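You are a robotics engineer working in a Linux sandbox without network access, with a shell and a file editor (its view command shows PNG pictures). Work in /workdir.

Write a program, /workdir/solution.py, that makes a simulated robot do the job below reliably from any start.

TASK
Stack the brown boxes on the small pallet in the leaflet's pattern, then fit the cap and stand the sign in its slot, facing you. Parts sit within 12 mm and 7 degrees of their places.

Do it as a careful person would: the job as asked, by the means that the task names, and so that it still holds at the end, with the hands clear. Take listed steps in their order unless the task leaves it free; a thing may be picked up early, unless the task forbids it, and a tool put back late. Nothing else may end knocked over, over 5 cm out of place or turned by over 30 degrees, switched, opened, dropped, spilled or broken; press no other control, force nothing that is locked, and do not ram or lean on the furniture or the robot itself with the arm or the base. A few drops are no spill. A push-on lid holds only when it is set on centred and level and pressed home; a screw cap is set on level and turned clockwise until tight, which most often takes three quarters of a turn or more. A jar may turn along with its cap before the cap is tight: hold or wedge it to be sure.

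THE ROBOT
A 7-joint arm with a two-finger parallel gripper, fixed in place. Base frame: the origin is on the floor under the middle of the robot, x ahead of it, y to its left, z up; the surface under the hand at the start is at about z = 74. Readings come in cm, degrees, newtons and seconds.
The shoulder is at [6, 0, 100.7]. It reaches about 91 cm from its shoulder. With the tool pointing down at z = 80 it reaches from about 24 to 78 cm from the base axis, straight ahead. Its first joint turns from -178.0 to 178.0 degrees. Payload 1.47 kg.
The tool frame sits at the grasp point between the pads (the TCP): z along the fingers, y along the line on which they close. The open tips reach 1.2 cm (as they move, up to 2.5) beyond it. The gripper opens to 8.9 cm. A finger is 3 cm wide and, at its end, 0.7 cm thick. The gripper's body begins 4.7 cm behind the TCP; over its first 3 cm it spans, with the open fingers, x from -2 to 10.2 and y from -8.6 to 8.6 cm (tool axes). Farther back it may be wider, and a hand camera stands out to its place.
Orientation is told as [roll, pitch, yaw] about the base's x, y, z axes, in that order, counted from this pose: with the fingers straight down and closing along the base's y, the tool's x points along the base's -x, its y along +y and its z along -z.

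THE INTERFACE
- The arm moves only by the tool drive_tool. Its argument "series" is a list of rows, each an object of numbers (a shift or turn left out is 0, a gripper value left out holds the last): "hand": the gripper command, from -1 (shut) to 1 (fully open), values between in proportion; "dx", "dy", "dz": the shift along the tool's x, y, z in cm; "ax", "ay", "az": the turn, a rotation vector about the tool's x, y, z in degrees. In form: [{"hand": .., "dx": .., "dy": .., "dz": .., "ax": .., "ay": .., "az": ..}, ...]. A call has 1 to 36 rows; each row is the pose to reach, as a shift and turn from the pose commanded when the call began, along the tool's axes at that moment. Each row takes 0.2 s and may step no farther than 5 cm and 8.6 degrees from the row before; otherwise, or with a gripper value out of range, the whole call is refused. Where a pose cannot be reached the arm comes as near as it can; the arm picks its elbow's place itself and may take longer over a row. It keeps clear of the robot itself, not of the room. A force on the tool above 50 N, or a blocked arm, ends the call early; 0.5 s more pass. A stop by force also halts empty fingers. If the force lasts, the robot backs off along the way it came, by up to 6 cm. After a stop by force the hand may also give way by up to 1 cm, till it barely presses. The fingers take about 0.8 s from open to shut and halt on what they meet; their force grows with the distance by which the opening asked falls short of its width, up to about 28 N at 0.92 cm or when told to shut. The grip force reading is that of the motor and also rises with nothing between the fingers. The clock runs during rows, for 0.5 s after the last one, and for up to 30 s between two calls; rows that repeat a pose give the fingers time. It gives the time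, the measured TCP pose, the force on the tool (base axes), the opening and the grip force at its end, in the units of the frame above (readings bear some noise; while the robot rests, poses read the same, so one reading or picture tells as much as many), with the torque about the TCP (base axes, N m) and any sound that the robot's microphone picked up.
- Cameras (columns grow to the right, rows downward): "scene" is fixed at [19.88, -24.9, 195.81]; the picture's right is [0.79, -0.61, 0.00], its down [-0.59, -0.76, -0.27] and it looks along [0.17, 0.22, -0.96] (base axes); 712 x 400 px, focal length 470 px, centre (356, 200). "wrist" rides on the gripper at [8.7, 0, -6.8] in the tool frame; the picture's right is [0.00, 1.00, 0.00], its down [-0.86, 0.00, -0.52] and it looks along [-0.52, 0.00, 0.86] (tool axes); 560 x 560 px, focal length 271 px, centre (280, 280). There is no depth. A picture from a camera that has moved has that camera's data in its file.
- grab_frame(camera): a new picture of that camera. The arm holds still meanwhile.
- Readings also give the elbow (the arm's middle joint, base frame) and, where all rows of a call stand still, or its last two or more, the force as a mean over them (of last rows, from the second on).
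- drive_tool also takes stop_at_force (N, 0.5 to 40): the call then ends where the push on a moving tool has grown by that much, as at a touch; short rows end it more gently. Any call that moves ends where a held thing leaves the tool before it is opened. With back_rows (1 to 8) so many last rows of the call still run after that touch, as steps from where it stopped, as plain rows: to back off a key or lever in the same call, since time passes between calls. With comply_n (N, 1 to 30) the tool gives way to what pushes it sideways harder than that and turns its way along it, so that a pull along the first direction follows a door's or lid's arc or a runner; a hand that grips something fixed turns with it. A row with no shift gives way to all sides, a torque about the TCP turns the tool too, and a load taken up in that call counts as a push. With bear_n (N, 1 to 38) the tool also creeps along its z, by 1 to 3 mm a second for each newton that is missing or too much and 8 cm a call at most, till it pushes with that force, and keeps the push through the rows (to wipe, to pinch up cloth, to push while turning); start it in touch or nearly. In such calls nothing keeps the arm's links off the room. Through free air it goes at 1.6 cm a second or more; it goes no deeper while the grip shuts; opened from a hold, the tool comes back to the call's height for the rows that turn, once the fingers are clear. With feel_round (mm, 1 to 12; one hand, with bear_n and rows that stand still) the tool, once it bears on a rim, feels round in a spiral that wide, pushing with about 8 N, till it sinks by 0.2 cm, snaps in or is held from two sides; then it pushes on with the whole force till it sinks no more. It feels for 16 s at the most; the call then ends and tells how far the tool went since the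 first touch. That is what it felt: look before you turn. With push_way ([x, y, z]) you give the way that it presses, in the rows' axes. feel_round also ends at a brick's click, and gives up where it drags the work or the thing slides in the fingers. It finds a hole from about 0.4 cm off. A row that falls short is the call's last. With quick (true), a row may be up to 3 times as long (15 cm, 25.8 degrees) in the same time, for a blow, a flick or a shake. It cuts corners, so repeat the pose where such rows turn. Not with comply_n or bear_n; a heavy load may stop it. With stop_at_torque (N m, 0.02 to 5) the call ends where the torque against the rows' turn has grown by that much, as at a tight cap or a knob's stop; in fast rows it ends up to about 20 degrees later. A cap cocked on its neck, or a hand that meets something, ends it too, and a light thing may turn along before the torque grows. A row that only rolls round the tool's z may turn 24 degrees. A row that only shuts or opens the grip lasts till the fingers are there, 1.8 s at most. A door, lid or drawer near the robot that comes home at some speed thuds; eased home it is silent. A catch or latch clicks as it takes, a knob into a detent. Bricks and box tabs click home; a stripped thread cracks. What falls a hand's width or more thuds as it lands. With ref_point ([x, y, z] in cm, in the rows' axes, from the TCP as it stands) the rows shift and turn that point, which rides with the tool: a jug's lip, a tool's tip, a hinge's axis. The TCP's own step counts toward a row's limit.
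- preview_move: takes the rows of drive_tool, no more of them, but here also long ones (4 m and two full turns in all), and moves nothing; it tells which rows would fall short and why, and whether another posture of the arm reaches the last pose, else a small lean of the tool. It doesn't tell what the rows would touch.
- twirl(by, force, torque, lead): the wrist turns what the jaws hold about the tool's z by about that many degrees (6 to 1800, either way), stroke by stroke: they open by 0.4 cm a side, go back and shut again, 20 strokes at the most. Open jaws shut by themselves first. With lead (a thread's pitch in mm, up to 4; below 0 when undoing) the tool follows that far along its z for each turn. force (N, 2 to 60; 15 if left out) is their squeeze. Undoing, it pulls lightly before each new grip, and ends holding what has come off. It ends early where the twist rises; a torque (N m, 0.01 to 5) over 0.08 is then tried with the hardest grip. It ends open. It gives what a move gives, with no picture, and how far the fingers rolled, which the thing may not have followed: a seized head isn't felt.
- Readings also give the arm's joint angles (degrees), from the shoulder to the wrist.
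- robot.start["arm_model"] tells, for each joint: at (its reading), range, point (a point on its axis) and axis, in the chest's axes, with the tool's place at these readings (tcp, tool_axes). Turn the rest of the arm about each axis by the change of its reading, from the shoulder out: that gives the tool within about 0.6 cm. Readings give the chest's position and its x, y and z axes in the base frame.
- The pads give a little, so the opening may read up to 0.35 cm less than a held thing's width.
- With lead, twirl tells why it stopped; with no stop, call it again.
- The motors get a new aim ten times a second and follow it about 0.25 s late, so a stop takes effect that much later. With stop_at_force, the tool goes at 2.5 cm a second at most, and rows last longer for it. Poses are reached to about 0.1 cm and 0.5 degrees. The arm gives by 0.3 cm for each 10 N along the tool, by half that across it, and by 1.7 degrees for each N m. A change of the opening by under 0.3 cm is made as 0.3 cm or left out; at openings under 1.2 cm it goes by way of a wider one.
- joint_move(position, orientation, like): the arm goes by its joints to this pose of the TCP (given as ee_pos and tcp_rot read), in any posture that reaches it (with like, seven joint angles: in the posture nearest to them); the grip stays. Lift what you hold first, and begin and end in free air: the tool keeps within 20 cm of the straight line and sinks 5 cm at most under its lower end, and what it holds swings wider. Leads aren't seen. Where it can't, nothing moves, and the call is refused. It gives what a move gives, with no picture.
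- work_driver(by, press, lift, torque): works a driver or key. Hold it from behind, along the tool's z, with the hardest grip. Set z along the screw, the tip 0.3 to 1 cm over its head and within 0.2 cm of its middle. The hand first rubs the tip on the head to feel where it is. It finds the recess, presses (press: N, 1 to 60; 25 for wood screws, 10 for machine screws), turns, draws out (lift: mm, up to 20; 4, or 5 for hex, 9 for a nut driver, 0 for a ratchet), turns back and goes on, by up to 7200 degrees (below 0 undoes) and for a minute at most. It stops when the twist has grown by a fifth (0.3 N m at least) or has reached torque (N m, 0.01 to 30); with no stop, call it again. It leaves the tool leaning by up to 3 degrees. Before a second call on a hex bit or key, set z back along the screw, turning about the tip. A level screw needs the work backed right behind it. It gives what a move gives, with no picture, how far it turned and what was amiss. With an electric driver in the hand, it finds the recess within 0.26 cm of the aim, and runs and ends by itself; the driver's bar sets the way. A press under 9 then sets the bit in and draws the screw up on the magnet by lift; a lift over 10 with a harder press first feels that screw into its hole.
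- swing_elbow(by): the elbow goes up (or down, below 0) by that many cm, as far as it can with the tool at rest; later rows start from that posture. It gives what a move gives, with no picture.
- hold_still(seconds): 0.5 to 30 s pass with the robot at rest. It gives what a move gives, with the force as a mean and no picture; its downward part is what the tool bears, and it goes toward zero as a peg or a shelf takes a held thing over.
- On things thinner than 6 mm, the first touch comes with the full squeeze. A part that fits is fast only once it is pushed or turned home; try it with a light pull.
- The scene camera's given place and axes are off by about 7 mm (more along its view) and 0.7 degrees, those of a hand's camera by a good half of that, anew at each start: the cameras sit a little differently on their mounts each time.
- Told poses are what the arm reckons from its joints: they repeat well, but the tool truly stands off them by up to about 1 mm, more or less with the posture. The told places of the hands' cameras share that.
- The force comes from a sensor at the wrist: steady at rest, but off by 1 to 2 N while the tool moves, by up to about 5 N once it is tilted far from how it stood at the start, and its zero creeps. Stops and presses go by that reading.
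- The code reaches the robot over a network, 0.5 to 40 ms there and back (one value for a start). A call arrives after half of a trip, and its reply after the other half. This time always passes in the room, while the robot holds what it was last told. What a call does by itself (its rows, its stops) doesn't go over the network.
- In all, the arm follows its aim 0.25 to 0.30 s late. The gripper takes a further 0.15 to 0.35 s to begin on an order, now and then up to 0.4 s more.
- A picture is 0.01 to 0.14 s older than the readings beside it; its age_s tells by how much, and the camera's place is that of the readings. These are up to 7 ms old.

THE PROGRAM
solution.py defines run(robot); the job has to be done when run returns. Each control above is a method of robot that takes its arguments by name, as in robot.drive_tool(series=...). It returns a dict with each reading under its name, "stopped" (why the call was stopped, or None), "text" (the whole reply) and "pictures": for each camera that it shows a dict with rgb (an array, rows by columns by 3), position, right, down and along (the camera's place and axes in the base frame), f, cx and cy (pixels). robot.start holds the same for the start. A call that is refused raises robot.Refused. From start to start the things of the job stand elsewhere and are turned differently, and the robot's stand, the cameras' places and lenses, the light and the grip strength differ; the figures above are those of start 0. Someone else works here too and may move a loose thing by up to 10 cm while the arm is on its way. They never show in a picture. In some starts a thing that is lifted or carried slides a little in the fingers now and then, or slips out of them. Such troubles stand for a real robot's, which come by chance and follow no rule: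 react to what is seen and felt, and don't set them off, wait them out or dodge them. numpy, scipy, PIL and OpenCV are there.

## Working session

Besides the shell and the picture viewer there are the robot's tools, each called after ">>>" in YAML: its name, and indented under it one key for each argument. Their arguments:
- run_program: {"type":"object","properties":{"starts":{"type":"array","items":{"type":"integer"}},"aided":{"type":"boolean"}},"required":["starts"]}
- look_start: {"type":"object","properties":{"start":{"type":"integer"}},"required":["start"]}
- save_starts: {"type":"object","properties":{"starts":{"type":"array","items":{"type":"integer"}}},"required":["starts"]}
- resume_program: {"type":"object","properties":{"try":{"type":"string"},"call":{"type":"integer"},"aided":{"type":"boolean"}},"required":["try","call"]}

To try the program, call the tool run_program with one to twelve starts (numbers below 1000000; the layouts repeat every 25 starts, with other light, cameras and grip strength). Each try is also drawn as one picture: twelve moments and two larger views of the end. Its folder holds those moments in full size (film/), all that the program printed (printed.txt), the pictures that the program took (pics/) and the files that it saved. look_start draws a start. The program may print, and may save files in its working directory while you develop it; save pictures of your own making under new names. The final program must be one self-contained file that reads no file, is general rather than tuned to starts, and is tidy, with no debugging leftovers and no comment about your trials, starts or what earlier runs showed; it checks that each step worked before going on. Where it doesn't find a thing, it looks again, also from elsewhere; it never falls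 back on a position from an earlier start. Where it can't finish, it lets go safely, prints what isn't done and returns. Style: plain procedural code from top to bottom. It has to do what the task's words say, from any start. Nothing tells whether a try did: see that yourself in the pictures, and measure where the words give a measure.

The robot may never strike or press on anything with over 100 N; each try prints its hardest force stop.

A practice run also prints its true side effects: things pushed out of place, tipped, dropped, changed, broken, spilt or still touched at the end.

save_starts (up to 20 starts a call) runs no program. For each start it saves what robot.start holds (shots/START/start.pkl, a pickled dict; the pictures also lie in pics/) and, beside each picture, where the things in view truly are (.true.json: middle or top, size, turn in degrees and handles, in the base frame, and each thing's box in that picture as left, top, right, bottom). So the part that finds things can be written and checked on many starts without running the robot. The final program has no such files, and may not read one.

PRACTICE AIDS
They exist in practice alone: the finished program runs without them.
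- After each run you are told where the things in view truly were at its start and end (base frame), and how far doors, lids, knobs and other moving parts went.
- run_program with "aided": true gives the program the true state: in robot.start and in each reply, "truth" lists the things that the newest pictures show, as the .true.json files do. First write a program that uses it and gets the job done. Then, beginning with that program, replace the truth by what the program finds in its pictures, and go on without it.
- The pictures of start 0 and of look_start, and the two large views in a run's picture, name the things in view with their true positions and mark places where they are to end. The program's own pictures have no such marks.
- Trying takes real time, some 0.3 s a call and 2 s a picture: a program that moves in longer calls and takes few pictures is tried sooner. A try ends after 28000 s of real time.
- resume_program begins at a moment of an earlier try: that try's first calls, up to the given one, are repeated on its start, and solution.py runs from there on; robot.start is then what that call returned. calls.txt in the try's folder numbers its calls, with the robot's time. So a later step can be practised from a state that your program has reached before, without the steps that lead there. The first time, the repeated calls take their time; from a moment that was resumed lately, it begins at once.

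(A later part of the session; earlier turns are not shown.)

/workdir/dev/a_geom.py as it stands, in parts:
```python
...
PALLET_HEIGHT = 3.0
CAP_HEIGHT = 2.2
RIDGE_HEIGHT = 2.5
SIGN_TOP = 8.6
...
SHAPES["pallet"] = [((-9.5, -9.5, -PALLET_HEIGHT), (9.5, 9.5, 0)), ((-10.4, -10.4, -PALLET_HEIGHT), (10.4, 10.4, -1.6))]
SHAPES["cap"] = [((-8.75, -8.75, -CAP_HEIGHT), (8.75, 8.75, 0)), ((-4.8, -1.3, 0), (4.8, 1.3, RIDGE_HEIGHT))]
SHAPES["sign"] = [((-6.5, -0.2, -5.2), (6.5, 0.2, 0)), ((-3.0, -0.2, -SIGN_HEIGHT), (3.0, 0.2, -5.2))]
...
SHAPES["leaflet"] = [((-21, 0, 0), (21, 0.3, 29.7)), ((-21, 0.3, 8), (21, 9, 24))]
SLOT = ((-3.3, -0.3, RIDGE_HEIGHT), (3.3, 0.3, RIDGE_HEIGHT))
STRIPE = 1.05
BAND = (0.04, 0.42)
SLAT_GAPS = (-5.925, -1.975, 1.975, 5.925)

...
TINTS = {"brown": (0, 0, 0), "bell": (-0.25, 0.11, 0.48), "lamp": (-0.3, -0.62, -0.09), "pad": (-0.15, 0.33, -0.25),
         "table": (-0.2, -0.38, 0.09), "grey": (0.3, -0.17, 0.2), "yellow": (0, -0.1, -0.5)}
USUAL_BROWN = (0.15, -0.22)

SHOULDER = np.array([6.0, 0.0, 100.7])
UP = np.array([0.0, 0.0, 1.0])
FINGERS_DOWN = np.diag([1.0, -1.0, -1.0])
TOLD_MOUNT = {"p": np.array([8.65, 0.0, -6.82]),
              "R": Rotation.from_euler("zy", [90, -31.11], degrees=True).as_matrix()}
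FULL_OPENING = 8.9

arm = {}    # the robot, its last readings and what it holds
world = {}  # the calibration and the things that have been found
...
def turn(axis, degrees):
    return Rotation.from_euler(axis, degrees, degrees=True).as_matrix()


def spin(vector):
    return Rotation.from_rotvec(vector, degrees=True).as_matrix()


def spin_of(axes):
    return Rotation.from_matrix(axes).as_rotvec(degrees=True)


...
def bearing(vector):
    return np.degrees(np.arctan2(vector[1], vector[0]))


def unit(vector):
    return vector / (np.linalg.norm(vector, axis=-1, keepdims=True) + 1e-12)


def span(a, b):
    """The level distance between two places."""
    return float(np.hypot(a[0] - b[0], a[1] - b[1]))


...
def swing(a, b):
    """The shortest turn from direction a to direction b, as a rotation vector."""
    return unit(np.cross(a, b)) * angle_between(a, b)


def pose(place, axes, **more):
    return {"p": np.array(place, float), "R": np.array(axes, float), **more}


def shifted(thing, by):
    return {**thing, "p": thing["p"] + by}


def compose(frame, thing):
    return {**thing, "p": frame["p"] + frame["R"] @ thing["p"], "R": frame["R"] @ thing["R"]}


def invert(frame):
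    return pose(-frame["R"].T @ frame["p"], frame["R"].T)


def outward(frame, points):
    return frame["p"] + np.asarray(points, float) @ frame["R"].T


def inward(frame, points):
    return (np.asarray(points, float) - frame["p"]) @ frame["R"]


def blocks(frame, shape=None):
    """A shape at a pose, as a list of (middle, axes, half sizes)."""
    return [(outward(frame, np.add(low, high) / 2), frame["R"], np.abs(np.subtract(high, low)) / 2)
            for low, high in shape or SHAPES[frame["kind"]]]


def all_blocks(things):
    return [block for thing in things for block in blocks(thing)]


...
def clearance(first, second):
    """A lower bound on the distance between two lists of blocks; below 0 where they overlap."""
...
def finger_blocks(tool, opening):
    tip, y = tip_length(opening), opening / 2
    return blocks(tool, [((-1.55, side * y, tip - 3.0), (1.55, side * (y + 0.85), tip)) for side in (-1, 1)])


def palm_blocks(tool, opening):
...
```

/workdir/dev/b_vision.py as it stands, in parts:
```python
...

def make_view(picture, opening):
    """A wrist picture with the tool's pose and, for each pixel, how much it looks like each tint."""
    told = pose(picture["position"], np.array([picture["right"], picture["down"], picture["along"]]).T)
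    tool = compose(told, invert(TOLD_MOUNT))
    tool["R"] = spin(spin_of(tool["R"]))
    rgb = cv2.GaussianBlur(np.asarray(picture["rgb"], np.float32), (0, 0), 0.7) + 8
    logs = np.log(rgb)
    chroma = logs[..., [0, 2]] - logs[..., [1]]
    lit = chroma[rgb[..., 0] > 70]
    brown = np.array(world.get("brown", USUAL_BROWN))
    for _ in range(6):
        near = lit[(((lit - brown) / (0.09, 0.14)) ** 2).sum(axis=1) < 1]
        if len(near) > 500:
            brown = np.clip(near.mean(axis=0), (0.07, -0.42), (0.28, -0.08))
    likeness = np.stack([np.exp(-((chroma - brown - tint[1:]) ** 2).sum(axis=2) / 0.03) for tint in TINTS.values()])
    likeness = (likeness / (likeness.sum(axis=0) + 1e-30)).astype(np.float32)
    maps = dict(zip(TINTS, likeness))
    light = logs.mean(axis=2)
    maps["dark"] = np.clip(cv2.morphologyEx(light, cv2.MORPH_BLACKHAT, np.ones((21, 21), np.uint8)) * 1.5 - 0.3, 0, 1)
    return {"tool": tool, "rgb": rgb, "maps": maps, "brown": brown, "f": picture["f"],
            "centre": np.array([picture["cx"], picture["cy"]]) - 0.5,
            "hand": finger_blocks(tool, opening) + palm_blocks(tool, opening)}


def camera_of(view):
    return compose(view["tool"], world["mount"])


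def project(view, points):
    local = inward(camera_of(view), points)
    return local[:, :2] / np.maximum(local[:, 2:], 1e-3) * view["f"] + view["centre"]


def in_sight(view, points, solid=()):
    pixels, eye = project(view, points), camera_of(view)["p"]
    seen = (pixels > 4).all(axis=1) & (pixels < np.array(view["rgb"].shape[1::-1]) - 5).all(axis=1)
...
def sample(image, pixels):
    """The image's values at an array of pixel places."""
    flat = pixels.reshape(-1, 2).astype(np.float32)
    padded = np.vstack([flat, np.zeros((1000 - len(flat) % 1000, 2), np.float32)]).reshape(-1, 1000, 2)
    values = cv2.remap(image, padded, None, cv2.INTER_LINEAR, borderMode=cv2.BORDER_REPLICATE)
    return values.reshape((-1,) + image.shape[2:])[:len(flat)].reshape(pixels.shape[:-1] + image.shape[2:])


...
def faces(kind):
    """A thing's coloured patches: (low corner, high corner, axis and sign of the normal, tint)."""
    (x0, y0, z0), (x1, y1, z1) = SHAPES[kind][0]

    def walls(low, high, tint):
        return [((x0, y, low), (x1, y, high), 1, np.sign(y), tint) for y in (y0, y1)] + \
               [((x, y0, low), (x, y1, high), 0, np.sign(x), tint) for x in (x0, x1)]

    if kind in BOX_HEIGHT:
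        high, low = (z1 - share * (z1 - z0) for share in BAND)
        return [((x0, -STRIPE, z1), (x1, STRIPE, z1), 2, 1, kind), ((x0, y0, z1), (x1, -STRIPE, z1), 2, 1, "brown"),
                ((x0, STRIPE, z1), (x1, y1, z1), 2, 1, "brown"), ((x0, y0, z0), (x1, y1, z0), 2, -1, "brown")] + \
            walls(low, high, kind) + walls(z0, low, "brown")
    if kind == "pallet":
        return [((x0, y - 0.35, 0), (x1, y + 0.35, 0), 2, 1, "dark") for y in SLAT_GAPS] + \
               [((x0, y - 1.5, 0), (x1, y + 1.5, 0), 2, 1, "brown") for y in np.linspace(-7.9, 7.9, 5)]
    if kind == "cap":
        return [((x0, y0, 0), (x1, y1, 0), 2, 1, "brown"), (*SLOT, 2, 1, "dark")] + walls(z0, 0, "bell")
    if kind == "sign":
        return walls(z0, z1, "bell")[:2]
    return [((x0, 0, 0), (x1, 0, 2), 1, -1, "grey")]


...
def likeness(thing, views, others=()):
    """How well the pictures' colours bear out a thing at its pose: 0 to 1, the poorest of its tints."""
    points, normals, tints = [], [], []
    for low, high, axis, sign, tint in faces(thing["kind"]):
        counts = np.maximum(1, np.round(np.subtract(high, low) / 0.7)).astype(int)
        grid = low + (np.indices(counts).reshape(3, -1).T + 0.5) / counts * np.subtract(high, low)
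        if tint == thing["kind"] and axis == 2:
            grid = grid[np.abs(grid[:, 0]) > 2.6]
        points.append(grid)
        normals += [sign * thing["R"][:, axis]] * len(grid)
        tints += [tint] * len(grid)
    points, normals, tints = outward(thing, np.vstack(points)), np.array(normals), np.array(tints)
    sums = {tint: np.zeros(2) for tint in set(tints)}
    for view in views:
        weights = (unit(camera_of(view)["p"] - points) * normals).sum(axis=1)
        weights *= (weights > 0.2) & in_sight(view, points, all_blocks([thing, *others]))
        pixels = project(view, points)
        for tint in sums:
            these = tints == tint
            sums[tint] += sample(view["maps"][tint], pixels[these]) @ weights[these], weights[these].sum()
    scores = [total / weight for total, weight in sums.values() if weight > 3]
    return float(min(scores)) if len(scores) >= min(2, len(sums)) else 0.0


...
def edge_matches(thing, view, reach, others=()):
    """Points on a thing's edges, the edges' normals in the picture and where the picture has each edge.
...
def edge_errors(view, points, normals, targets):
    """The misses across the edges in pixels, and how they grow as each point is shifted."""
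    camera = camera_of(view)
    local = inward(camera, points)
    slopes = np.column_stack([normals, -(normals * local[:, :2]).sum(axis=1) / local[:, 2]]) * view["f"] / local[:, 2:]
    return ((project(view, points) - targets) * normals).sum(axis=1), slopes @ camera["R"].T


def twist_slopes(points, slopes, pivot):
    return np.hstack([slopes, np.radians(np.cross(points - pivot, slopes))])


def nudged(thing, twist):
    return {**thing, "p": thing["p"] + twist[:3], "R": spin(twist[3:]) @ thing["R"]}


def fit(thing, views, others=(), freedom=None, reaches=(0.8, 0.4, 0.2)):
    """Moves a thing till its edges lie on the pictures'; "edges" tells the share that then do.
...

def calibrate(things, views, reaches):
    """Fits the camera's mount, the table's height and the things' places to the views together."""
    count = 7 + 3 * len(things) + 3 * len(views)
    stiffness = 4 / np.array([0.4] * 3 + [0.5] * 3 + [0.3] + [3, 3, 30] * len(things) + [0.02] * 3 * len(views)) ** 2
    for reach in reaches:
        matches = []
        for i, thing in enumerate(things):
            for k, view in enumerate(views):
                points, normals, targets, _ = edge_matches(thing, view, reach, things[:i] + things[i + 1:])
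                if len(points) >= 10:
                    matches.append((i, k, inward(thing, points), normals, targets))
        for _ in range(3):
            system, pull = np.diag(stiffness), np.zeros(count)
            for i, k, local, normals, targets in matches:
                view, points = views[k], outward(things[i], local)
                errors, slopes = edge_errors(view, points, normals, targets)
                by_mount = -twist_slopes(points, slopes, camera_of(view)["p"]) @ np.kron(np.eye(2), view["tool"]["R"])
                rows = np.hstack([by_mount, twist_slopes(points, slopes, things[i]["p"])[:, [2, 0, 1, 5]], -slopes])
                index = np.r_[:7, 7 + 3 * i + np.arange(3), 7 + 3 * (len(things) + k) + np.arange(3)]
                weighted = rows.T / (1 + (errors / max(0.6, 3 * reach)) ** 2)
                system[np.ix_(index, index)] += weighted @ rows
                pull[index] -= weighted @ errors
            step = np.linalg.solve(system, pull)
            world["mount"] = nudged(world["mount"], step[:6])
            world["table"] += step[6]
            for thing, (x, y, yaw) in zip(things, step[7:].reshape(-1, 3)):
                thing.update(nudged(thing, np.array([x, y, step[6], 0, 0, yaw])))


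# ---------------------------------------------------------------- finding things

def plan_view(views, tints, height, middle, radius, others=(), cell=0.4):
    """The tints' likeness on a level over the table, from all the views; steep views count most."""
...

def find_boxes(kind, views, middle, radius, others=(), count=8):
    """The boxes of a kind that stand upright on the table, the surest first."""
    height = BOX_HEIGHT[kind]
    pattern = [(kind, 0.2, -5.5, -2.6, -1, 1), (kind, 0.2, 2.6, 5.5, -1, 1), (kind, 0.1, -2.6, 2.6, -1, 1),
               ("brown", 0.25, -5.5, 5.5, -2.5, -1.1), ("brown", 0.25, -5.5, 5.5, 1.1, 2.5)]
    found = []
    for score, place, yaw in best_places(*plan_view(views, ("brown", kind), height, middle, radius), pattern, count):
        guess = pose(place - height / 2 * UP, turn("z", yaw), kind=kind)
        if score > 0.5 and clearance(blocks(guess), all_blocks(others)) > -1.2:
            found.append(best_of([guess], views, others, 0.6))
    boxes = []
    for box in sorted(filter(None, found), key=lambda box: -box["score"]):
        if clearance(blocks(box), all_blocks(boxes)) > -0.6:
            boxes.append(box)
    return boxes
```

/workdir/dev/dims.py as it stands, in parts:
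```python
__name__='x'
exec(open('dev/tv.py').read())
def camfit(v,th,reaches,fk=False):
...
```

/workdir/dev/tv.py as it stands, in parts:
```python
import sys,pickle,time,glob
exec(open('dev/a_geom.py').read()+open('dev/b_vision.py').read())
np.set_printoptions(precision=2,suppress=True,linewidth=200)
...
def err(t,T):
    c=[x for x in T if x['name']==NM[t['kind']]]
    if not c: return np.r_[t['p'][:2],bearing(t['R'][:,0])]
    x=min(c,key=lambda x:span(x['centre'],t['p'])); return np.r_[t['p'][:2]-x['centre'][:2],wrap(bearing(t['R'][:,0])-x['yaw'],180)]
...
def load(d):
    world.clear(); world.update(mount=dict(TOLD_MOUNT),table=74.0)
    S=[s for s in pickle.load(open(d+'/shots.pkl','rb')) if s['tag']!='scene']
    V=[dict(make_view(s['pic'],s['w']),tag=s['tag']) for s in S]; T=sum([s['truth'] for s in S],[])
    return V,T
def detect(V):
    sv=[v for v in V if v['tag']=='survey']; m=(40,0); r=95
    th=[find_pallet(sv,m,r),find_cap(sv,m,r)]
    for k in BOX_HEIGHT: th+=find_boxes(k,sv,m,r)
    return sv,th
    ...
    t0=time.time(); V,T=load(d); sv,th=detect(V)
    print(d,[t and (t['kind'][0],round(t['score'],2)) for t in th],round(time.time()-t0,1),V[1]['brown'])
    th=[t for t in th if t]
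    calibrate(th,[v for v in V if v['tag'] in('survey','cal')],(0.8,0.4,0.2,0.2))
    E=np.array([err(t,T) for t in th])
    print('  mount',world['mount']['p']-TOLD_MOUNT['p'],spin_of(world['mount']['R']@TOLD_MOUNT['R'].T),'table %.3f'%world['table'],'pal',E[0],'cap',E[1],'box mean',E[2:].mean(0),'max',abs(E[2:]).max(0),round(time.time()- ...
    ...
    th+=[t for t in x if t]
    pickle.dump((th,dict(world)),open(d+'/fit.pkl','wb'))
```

View /workdir/pics/m.png

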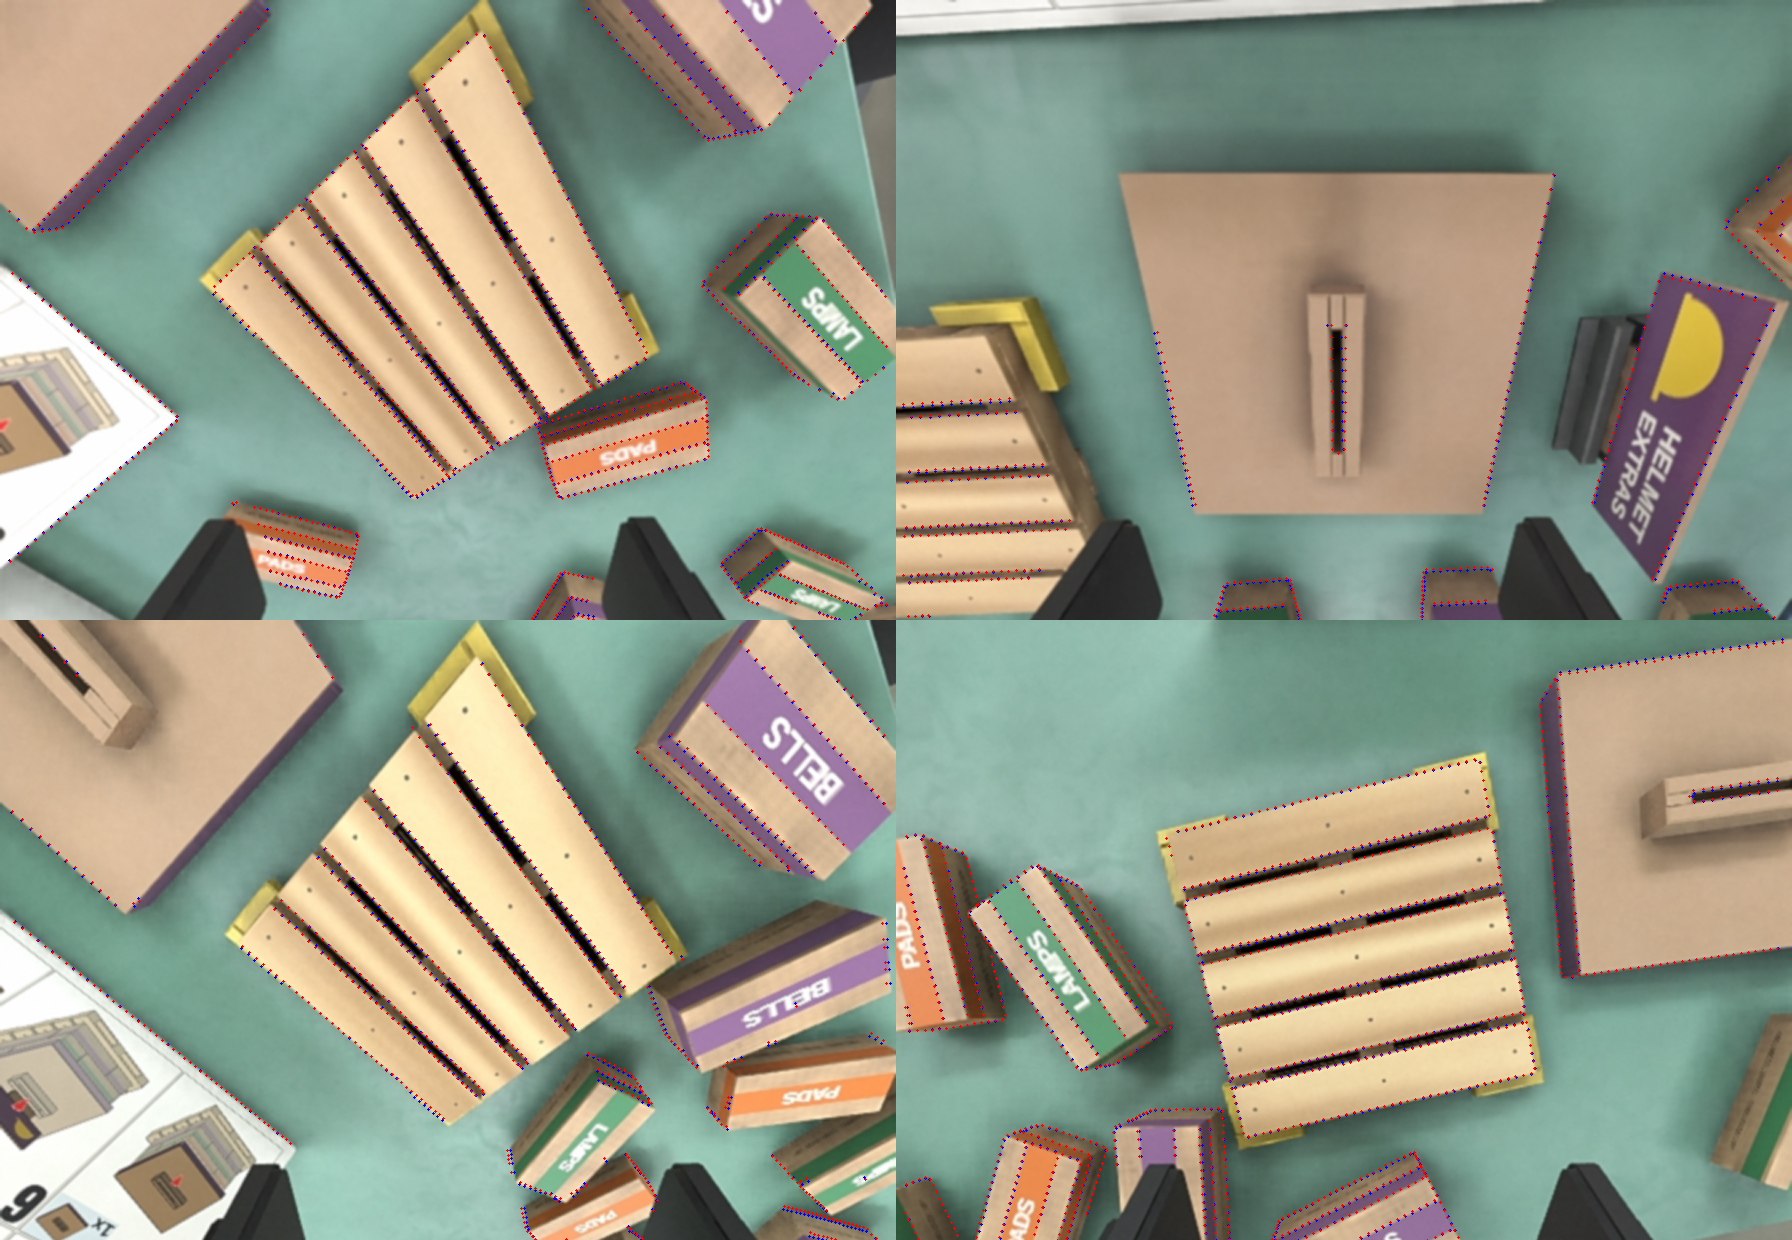

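```bash
cd /workdir; python3 - <<'E'
import re
a=open('dev/a_geom.py').read()
for x,y in [("CAP_HEIGHT = 2.2","CAP_HEIGHT = 2.4"),("RIDGE_HEIGHT = 2.5","RIDGE_HEIGHT = 2.3"),
("SLOT = ((-3.3, -0.3, RIDGE_HEIGHT), (3.3, 0.3, RIDGE_HEIGHT))","SLOT = ((-3.15, -0.26, RIDGE_HEIGHT), (3.15, 0.26, RIDGE_HEIGHT))"),
("STRIPE = 1.05","STRIPE = 1.02"),("BAND = (0.04, 0.42)","BAND = (0.075, 0.41)"),("(-5.925, -1.975, 1.975, 5.925)","(-5.87, -1.96, 1.96, 5.87)"),
("((-4.8, -1.3, 0), (4.8, 1.3, RIDGE_HEIGHT))","((-4.65, -1.25, 0), (4.65, 1.25, RIDGE_HEIGHT))"),
('"table": (-0.2, -0.38, 0.09), "grey": (0.3, -0.17, 0.2), "yellow": (0, -0.1, -0.5)}\nUSUAL_BROWN = (0.15, -0.22)','"table": (-0.2, -0.4, 0.1), "grey": (0.3, -0.17, 0.18), "yellow": (0, -0.1, -0.5), "blue": (0, -0.4, 0.42)}')]:
    assert x in a,x; a=a.replace(x,y)
open('dev/a_geom.py','w').write(a)
b=open('dev/b_vision.py').read()
i,j=b.index('def make_view'),b.index('def camera_of')
b=b[:i]+'''def make_view(picture, opening):
    """A wrist picture with the pose that the tool had and the blocks of the hand that hide part of it."""
    told = pose(picture["position"], np.array([picture["right"], picture["down"], picture["along"]]).T)
    tool = compose(told, invert(TOLD_MOUNT))
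    tool["R"] = spin(spin_of(tool["R"]))
    return {"tool": tool, "rgb": cv2.GaussianBlur(np.asarray(picture["rgb"], np.float32), (0, 0), 0.7) + 8,
            "f": picture["f"], "centre": np.array([picture["cx"], picture["cy"]]) - 0.5,
            "hand": finger_blocks(tool, opening) + palm_blocks(tool, opening)}


def chroma(rgb):
    return np.log(rgb[..., [0, 2]] / rgb[..., [1]])


def balance_colours(views):
    """Takes the camera's colour cast from the green table top."""
    colours = np.vstack([chroma(view["rgb"][::4, ::4]).reshape(-1, 2) for view in views])
    green = colours[(colours[:, 0] < -0.12) & (colours[:, 1] < 0.06)]
    if len(green) == 0:
        raise RuntimeError("the table is not in sight")
    world["brown"] = np.median(green, axis=0) - TINTS["table"][1:]


def tint_map(view, tint):
    """For each pixel, how much it looks like the tint, or like a dark line: 0 to 1."""
    if "maps" not in view:
        colours = (chroma(view["rgb"]) - world["brown"]).astype(np.float32)
        near = np.stack([np.exp(-((colours - np.float32(c[1:])) ** 2).sum(axis=2) / 0.03) for c in TINTS.values()])
        view["maps"] = dict(zip(TINTS, near / (near.sum(axis=0) + np.float32(1e-30))))
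        dip = cv2.morphologyEx(np.log(view["rgb"]).mean(axis=2), cv2.MORPH_BLACKHAT, np.ones((21, 21), np.uint8))
        view["maps"]["dark"] = np.clip(dip * 1.5 - 0.3, 0, 1)
    return view["maps"][tint]


'''+b[j:].replace('view["maps"][tint]','tint_map(view, tint)')
b=b.replace("y - 0.35","y - 0.29").replace("y + 0.35","y + 0.29").replace("np.linspace(-7.9, 7.9, 5)","np.linspace(-7.83, 7.83, 5)")
i,j=b.index('def calibrate'),b.index('# ---------------------------------------------------------------- finding')
b=b[:i]+'''def calibrate(things, views, reaches):
    """Fits the camera's mount and the things' places to the views together; each view may be a little off."""
    sizes = np.array([0.4] * 3 + [0.5] * 3 + [3, 3, 30] * len(things) + [0.02] * 3 * len(views))
    for reach in reaches:
        matches = []
        for i, thing in enumerate(things):
            for k, view in enumerate(views):
                points, normals, targets, _ = edge_matches(thing, view, reach, things[:i] + things[i + 1:])
                if len(points) >= 10:
                    matches.append((i, k, inward(thing, points), normals, targets))
        for _ in range(3):
            system, pull = np.diag(4 / sizes ** 2), np.zeros(len(sizes))
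            for i, k, local, normals, targets in matches:
                view, points = views[k], outward(things[i], local)
                errors, slopes = edge_errors(view, points, normals, targets)
                by_mount = -twist_slopes(points, slopes, camera_of(view)["p"]) @ np.kron(np.eye(2), view["tool"]["R"])
                rows = np.hstack([by_mount, twist_slopes(points, slopes, things[i]["p"])[:, [0, 1, 5]], -slopes])
                index = np.r_[:6, 6 + 3 * i + np.arange(3), 6 + 3 * (len(things) + k) + np.arange(3)]
                weighted = rows.T / (1 + (errors / max(0.6, 3 * reach)) ** 2)
                system[np.ix_(index, index)] += weighted @ rows
                pull[index] -= weighted @ errors
            step = np.linalg.solve(system, pull)
            world["mount"] = nudged(world["mount"], step[:6])
            for thing, (x, y, yaw) in zip(things, step[6:].reshape(-1, 3)):
                thing.update(nudged(thing, np.array([x, y, 0, 0, 0, yaw])))


'''+b[j:]
b=b.replace("def find_boxes(kind, views, middle, radius, others=(), count=8):","def find_boxes(kind, views, middle, radius, others=(), least=0.6):").replace("pattern, count):\n        guess","pattern, 8):\n        guess").replace("views, others, 0.6))","views, others, least))")
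open('dev/b_vision.py','w').write(b)
t=open('dev/tv.py').read()
t=t.replace("    return V,T","    balance_colours(V[:5])\n    return V,T").replace("V[1]['brown']","world['brown']").replace("def detect(V):","def detect(V,least=.45):").replace("find_boxes(k,sv,m,r)","find_boxes(k,sv,m,r,least=least)")
t=t.replace("    E=np.array","    print('  again',[t and round(t['score'],2) for t in detect(V,.3)[1]])\n    E=np.array").replace("[t and (t['kind'][0],round(t['score'],2)) for t in th]","[t and round(t['score'],2) for t in th]")
open('dev/tv.py','w').write(t)
E
python3 dev/tv.py runs/006_start1*;  python3 dev/dims.py runs/006_start1* | grep -E "cap'|sign'"
cat > dev/c_motion.py <<'E'
# ---------------------------------------------------------------- the arm's shape and reach

def hand_axes(heading, tilt=0.0):
    """Fingers down with the camera toward the heading; a tilt points the fingers that way."""
    return turn("z", heading) @ turn("y", -tilt) @ FINGERS_DOWN


def wrist_place(tool):
    along = tool["R"][:, 2]
    flange = tool["p"] - 24.7 * along - SHOULDER
    return SHOULDER + flange - 7.6 * unit(flange - along * (flange @ along))


def stretch(tool):
    return float(np.linalg.norm(wrist_place(tool) - SHOULDER))


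def to_polar(tool):
    """A tool pose as seen from the shoulder: azimuth, radius, height, roll of the wrist and lean."""
    azimuth = bearing(tool["p"] - SHOULDER)
    axes = turn("z", -azimuth) @ tool["R"]
    lean = swing(-UP, axes[:, 2])
    return np.r_[azimuth, span(tool["p"], SHOULDER), tool["p"][2], bearing(spin(-lean) @ axes[:, 0]), lean]


def from_polar(polar):
    azimuth, radius, height, roll = polar[:4]
    place = SHOULDER + turn("z", azimuth) @ (radius, 0, height - SHOULDER[2])
    return pose(place, turn("z", azimuth) @ spin(polar[4:]) @ hand_axes(roll))


def reachable(tool):
    return 16 < stretch(tool) < LONGEST_STRETCH and abs(to_polar(tool)[3]) < 150


def drawn_in(tool):
    """The pose, brought toward the shoulder as far as the arm's length demands."""
    while stretch(tool) > LONGEST_STRETCH + 0.2 and span(tool["p"], SHOULDER) > 20:
        tool = shifted(tool, 0.2 * unit((SHOULDER - tool["p"]) * (1, 1, 0)))
    return tool


def arm_blocks(tool, opening):
    """The hand without its finger tips, the camera, the wrist and the forearm."""
    wrist = wrist_place(tool)
    length = min(stretch(tool), 64.8)
    slope = np.arcsin((wrist - SHOULDER)[2] / length) - np.arccos(min(1, (length ** 2 + 347) / (70.24 * length)))
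    forearm = pose(wrist, turn("z", bearing(wrist - SHOULDER)) @ turn("y", -np.degrees(slope)))
    return (palm_blocks(tool, opening) + blocks(forearm, [((-35, -8, -5), (5, 8, 5))])
            + blocks(tool, [((6, -2.4, -11), (11.5, 2.4, -4.6)), ((0, -2, -16), (10, 2, -8)),
                            ((-4.8, -4.8, -30), (4.8, 4.8, -15))]))


def room_for(tool, opening, solid):
    """How much more room than they need the fingers and the arm have at a pose."""
    return min(clearance(finger_blocks(tool, opening), solid) - 0.2, clearance(arm_blocks(tool, opening), solid) - 0.5)


def others(*these):
    return [thing for thing in world["things"] if not any(thing is this for this in these)]


# ---------------------------------------------------------------- moving

def note(reply):
    """Keeps a reply's readings; raises where the held thing has left the fingers."""
    arm["tool"] = pose(reply["ee_pos"] + arm["offset"], turn("xyz", reply["tcp_rot"]) @ np.diag([-1.0, 1, -1]))
    arm.update(opening=reply["grip_width"], force=np.array(reply["wrist_force"]), joints=reply["joint angles"],
               stopped=reply["stopped"])
    held = arm["held"]
    if held:
        held.update(compose(arm["tool"], arm["grip"]))
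        if arm["opening"] < arm["held_opening"] / 2:
            arm["held"] = None
            held["lost"] = True
            raise RuntimeError(f"the {held['kind']} slipped out of the fingers")


def look():
    view = make_view(arm["robot"].grab_frame(camera="wrist")["pictures"]["wrist"], arm["opening"])
    arm["offset"] = arm["offset"] + 0.3 * (view["tool"]["p"] - arm["tool"]["p"])
    arm["tool"] = view["tool"]
    return view


def follow(path, **how):
    """Drives the tool through a list of poses; False where the robot stopped on the way."""
    base = arm["tool"]
    while path:
        rows = []
        for goal in path[:36]:
            step = compose(invert(base), goal)
            twist = spin_of(step["R"])
            if rows and np.linalg.norm(twist) > 165:
                break
            rows.append(dict(zip(("dx", "dy", "dz", "ax", "ay", "az"), np.r_[step["p"], twist].tolist())))
        note(arm["robot"].drive_tool(series=rows, **how))
        if arm["stopped"]:
            return False
        base, path = path[len(rows) - 1], path[len(rows):]
    return True


def line(start, goal, step=3.0):
    twist = spin_of(goal["R"] @ start["R"].T)
    count = int(max(np.linalg.norm(goal["p"] - start["p"]) / step, np.linalg.norm(twist) / 7)) + 1
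    return [nudged(start, np.r_[goal["p"] - start["p"], twist] * (i + 1) / count) for i in range(count)]


def move(goal, step=3.0, **how):
    return follow(line(arm["tool"], goal, step) + [goal], **how)


def settle(goal, within=0.05):
    """Takes up what a move has left of the way."""
    for _ in range(3):
        if np.linalg.norm(outward(goal, (0, 0, 5)) - outward(arm["tool"], (0, 0, 5))) > within:
            move(goal, stop_at_force=6)


def set_opening(opening):
    note(arm["robot"].drive_tool(series=[{"hand": float(np.clip(2 * opening / FULL_OPENING - 1, -1, 1))}]))


def joint_move(goal):
    azimuth, radius, _, roll = to_polar(goal)[:4]
    angles = Rotation.from_matrix(goal["R"] @ np.diag([-1.0, 1, -1])).as_euler("xyz", degrees=True)
    try:
        note(arm["robot"].joint_move(position=goal["p"].tolist(), orientation=angles.tolist(),
                                     like=[float(a) for a in (azimuth, radius - 50, 0, 170 - radius, 0, 60, -roll)]))
    except arm["robot"].Refused:
        return False
    return not arm["stopped"]


def polar_path(start, end):
    change = end - start
    length = np.hypot(np.radians(change[0]) * max(start[1], end[1]), np.hypot(change[1], change[2]))
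    twist = max(abs(change[0] + change[3]), abs(change[0])) + np.linalg.norm(change[4:])
    twist += abs(change[0]) * np.radians(max(np.linalg.norm(start[4:]), np.linalg.norm(end[4:]))) * (abs(change[3]) > 5)
    count = int(max(length / 4.0, twist / 7.5)) + 1
    return [drawn_in(from_polar(start + change * (i + 1) / count)) for i in range(count)]


def travel(goal):
    """Goes up, round the shoulder at the least height that clears everything, and down to the goal."""
    solid = all_blocks(others(arm["held"]))
    start, end = to_polar(arm["tool"]), to_polar(goal)

    def free(tool):
        moving = finger_blocks(tool, arm["opening"]) + arm_blocks(tool, arm["opening"])
        return clearance(moving + (blocks(compose(tool, arm["grip"])) if arm["held"] else []), solid) > 1.8

    high_start, high_end = start.copy(), end.copy()
    for height in max(start[2], end[2]) + np.arange(0, 30, 1.5):
        high_start[2] = high_end[2] = height
        across = polar_path(high_start, high_end)
        if all(free(tool) for tool in [drawn_in(from_polar(high_start))] + across):
            break
    else:
        raise RuntimeError("there is no free way for the arm")
    rise, sink = polar_path(start, high_start), polar_path(high_end, end)
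    if not follow(rise + rise[-1:] + across + across[-1:] + sink + sink[-1:]):
        move(drawn_in(pose(np.r_[arm["tool"]["p"][:2], height + 8], arm["tool"]["R"])))
        if not (joint_move(drawn_in(shifted(across[-1], 8 * UP))) and move(sink[-1])):
            raise RuntimeError("the arm did not get to its goal")


def rise(by, **how):
    start = to_polar(arm["tool"])
    path = polar_path(start, start + by * np.eye(7)[2])
    return follow(path + path[-1:], **how)


def viewpoint(target, roll=0.0, tilt=25.0, distance=27.0):
    """A pose from which the wrist camera has the target a little above the middle of its picture."""
    axes = hand_axes(bearing(target - SHOULDER) + roll, tilt)
    return drawn_in(pose(target - axes @ outward(TOLD_MOUNT, (0, -0.25 * distance, distance)), axes))


def look_from(tool):
    travel(tool)
    return look()


E
sed -i 's/^FULL_OPENING = 8.9/FULL_OPENING = 8.9\nLONGEST_STRETCH = 64.0/' dev/a_geom.py
```

```text
runs/006_start100 [0.82, 0.52, 0.88, 0.84, 0.77, 0.7, 0.82, 0.8, 0.8, 0.7, 0.85, 0.84, 0.83, 0.76] 9.2 [ 0.13 -0.23]
  again [0.96, 0.67, 0.93, 0.93, 0.93, 0.92, 0.9, 0.9, 0.89, 0.87, 0.94, 0.93, 0.93, 0.88]
  mount [-0.3  -0.13  0.21] [0.02 0.05 0.26] table 74.000 pal [-0.03  0.04 -0.04] cap [ 0.01  0.   -0.17] box mean [-0.04  0.05  0.01] max [0.06 0.12 0.47] 20.2
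   [('sign', 0.47, array([ 0.  ,  0.2 , -0.49])), ('leaflet', 0.84, array([-9.22,  2.34, -0.04]))] 23.4
runs/006_start101 [0.96, 0.73, 0.93, 0.92, 0.9, 0.9, 0.92, 0.87, 0.81, 0.74, 0.93, 0.92, 0.91, 0.87] 8.7 [ 0.15 -0.17]
  again [0.96, 0.75, 0.92, 0.92, 0.91, 0.9, 0.93, 0.87, 0.82, 0.79, 0.92, 0.92, 0.91, 0.87]
  mount [-0.62  0.38  0.04] [-0.19  0.3   0.4 ] table 74.000 pal [ 0.1  -0.07 -0.09] cap [ 0.18 -0.06 -0.46] box mean [ 0.11 -0.01 -0.22] max [0.22 0.15 0.53] 20.2
   [('sign', 0.63, array([-0.32,  0.18, -0.12])), ('leaflet', 0.77, array([-6.75, -6.59, -0.1 ]))] 23.1
runs/006_start102 [0.89, 0.69, 0.89, 0.86, 0.84, 0.79, 0.82, 0.81, 0.76, 0.68, 0.91, 0.9, 0.88, 0.71] 8.7 [ 0.21 -0.24]
  again [0.95, 0.71, 0.92, 0.9, 0.9, 0.87, 0.82, 0.81, 0.78, 0.72, 0.94, 0.94, 0.92, 0.89]
  mount [-0.19 -0.34  0.04] [ 0.24  0.24 -0.48] table 74.000 pal [-0.11 -0.09 -0.03] cap [-0.1  -0.11 -0.31] box mean [-0.1  -0.09 -0.16] max [0.16 0.14 0.51] 20.4
   [('sign', 0.47, array([-0.07,  0.19, -0.57])), ('leaflet', 0.77, array([19.04, 65.55, -5.  ]))] 23.4
runs/006_start103 [0.72, 0.59, 0.81, 0.76, 0.75, 0.68, 0.86, 0.79, 0.66, 0.61, 0.81, 0.79, 0.72, 0.69] 8.7 [ 0.14 -0.19]
  again [0.95, 0.71, 0.92, 0.92, 0.91, 0.9, 0.91, 0.91, 0.9, 0.83, 0.92, 0.92, 0.9, 0.9]
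  mount [-0.03 -0.71  0.42] [-0.1  -0.2  -0.08] table 74.000 pal [ 0.04 -0.02 -0.02] cap [ 0.07  0.   -0.13] box mean [0.05 0.01 0.02] max [0.1  0.07 0.62] 20.2
   [('sign', 0.51, array([ 0.07,  0.23, -0.58])), ('leaflet', 0.8, array([-9.35,  0.86, -0.32]))] 23.2
runs/006_start107 [0.65, 0.54, 0.91, 0.89, 0.83, 0.77, 0.85, 0.81, 0.75, 0.74, 0.89, 0.87, 0.84, 0.74] 8.0 [ 0.08 -0.16]
  again [0.95, 0.61, 0.92, 0.91, 0.9, 0.9, 0.91, 0.87, 0.86, 0.82, 0.93, 0.92, 0.9, 0.88]
  mount [-0.22 -0.08  0.09] [-0.09 -0.28  0.3 ] table 74.000 pal [ 0.1   0.07 -0.05] cap [ 0.09  0.07 -0.23] box mean [ 0.05  0.1  -0.02] max [0.1  0.2  0.49] 18.6
   [('sign', 0.58, array([-0.24,  0.23, -0.34])), ('leaflet', 0.75, array([-7.23, -5.72, -0.47]))] 21.4
runs/006_start112 [0.8, 0.5, 0.79, 0.79, 0.7, 0.67, 0.86, 0.78, 0.75, 0.46, 0.86, 0.75, 0.73, 0.6] 8.3 [ 0.21 -0.19]
  again [0.94, 0.66, 0.92, 0.92, 0.92, 0.89, 0.92, 0.83, 0.8, 0.8, 0.91, 0.91, 0.9, 0.88]
  mount [0.17 0.12 0.17] [-0.33  0.46  0.1 ] table 74.000 pal [ 0.06  0.03 -0.09] cap [ 0.08 -0.01 -0.35] box mean [ 0.03  0.08 -0.12] max [0.1  0.22 0.43] 19.4
   [('sign', 0.5, array([-0.26, -0.03, -0.73])), ('leaflet', 0.76, array([-7.25, -5.81,  0.08]))] 22.3
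runs/006_start116 [0.55, 0.55, 0.89, 0.86, 0.81, 0.74, 0.72, 0.66, 0.63, 0.59, 0.92, 0.92, 0.9, 0.8] 8.4 [ 0.14 -0.2 ]
  again [0.96, 0.58, 0.94, 0.92, 0.92, 0.9, 0.79, 0.76, 0.73, 0.65, 0.95, 0.94, 0.93, 0.92]
  mount [-0.31 -0.29 -0.25] [-0.32  0.49  0.3 ] table 74.000 pal [-0.07  0.04  0.02] cap [-0.13  0.06  0.14] box mean [-0.08  0.06 -0.04] max [0.14 0.13 0.61] 18.8
   [('sign', 0.48, array([-0.54,  0.43, -0.19])), ('leaflet', 0.83, array([-6.99, -6.58, -0.33]))] 21.6
runs/006_start119 [0.84, 0.7, 0.8, 0.7, 0.65, 0.91, 0.78, 0.76, 0.62, 0.78, 0.72, 0.63, 0.55] 7.9 [ 0.18 -0.27]
  again [0.96, 0.79, 0.92, 0.92, 0.91, 0.91, 0.89, 0.83, 0.82, 0.92, 0.91, 0.91, 0.88]
  mount [-0.07 -0.09  0.37] [0.12 0.11 0.16] table 74.000 pal [-0.09 -0.11  0.05] cap [-0.07 -0.19 -0.08] box mean [-0.09 -0.05  0.09] max [0.16 0.16 0.52] 17.5
   [('sign', 0.64, array([ 0.06,  0.02, -0.03])), ('leaflet', 0.77, array([47.94, 26.6 ,  7.06]))] 20.1
('cap', '[  nan  8.75 -2.4 ]') 485 [ 0.   -0.04  0.05] 0.24
('cap', '[ 8.75   nan -2.4 ]') 683 [ 0.   -0.    0.19] 0.27
('cap', '[ nan 0.26 2.3 ]') 570 [-0.   -0.02 -0.14] 0.35
('cap', '[ nan 8.75 0.  ]') 1406 [ 0.    0.04 -0.02] 0.3
('cap', '[3.15  nan 2.3 ]') 46 [-0.05  0.   -0.04] 0.47
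('cap', '[8.75  nan 0.  ]') 1415 [ 0.02 -0.    0.02] 0.39
('sign', '[ nan  0.2 -5.2]') 90 [-0.    0.15 -0.12] 0.33
('sign', '[6.5 0.2 nan]') 150 [-0.02 -0.04 -0.  ] 0.36
('sign', '[nan 0.2 0. ]') 138 [-0.    0.07  0.05] 0.31
```

```bash
cd /workdir; cat > t.py <<'E'
__name__='x'
exec(open('dev/tv.py').read())
exec(open('dev/b_vision.py').read().replace("    return float(min(scores))","    DBG and print({str(k):(v[0]/(v[1]+1e-9)).round(2).item() for k,v in sums.items()},round(thing['edges'],2))\n    return float(min(scores))"))
from PIL import Image
DBG=1; ims=[]
for d in ('runs/006_start100','runs/006_start116','runs/006_start119'):
    V,T=load(d); th,w=pickle.load(open(d+'/fit.pkl','rb')); world.update(w); sv=V[:5]
    for t in th:
        if t['kind'] in('cap','sign','lamp'): print(t['kind'],end=' '); likeness(fit(t,sv),sv)
    s=[t for t in th if t['kind']=='sign'][0]; e=err(s,T); s['p'][:2]-=e[:2]; s['R']=turn('z',-e[2])@s['R']
    for v in V:
        if v['tag'] in('cap','sign'):
            x,z=np.meshgrid(np.arange(-7.5,7.5,.04),np.arange(1,-9,-.04)); sg=np.sign(inward(s,camera_of(v)['p'])[1])
            P=outward(s,np.c_[x.ravel(),0*x.ravel()+.2*sg,z.ravel()]); im=(sample(v['rgb'],project(v,P)).reshape(*x.shape,3)*1.2).clip(0,255).astype(np.uint8)
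            im[25::25,::6]=255; im[::6,25::25]=255; ims.append(im)
m,P=plan_view(sv,('brown','lamp','table'),4.2,(23.5,-23.2),12,cell=.096)
ims+=[np.pad((np.dstack(list(m.values()))*255).astype(np.uint8)[:250,:250],((0,0),(0,125),(0,0))),(sv[3]['rgb'][270:520,150:525]).clip(0,255).astype(np.uint8)]
Image.fromarray(np.vstack([np.hstack(ims[:4]),np.hstack(ims[4:])])).save('pics/m.png')
E
python3 t.py
```

```text
cap {'bell': 0.45, 'brown': 0.91, 'dark': 0.99} 0.99
lamp {'brown': 0.86, 'lamp': 0.77} 0.98
lamp {'brown': 0.86, 'lamp': 0.82} 0.98
lamp {'brown': 0.87, 'lamp': 0.82} 0.99
lamp {'brown': 0.86, 'lamp': 0.82} 0.96
sign {'bell': 0.44} 0.52
cap {'bell': 0.39, 'brown': 0.9, 'dark': 0.94} 0.87
lamp {'brown': 0.85, 'lamp': 0.54} 0.98
lamp {'brown': 0.87, 'lamp': 0.62} 0.99
lamp {'brown': 0.85, 'lamp': 0.62} 0.93
lamp {'brown': 0.82, 'lamp': 0.44} 0.95
sign {'bell': 0.5} 0.48
cap {'bell': 0.63, 'brown': 0.9, 'dark': 0.99} 1.0
lamp {'brown': 0.88, 'lamp': 0.9} 0.94
lamp {'brown': 0.84, 'lamp': 0.82} 0.97
lamp {'brown': 0.83, 'lamp': 0.7} 0.96
lamp {'brown': 0.84, 'lamp': 0.69} 0.99
sign {'bell': 0.56} 0.74
```

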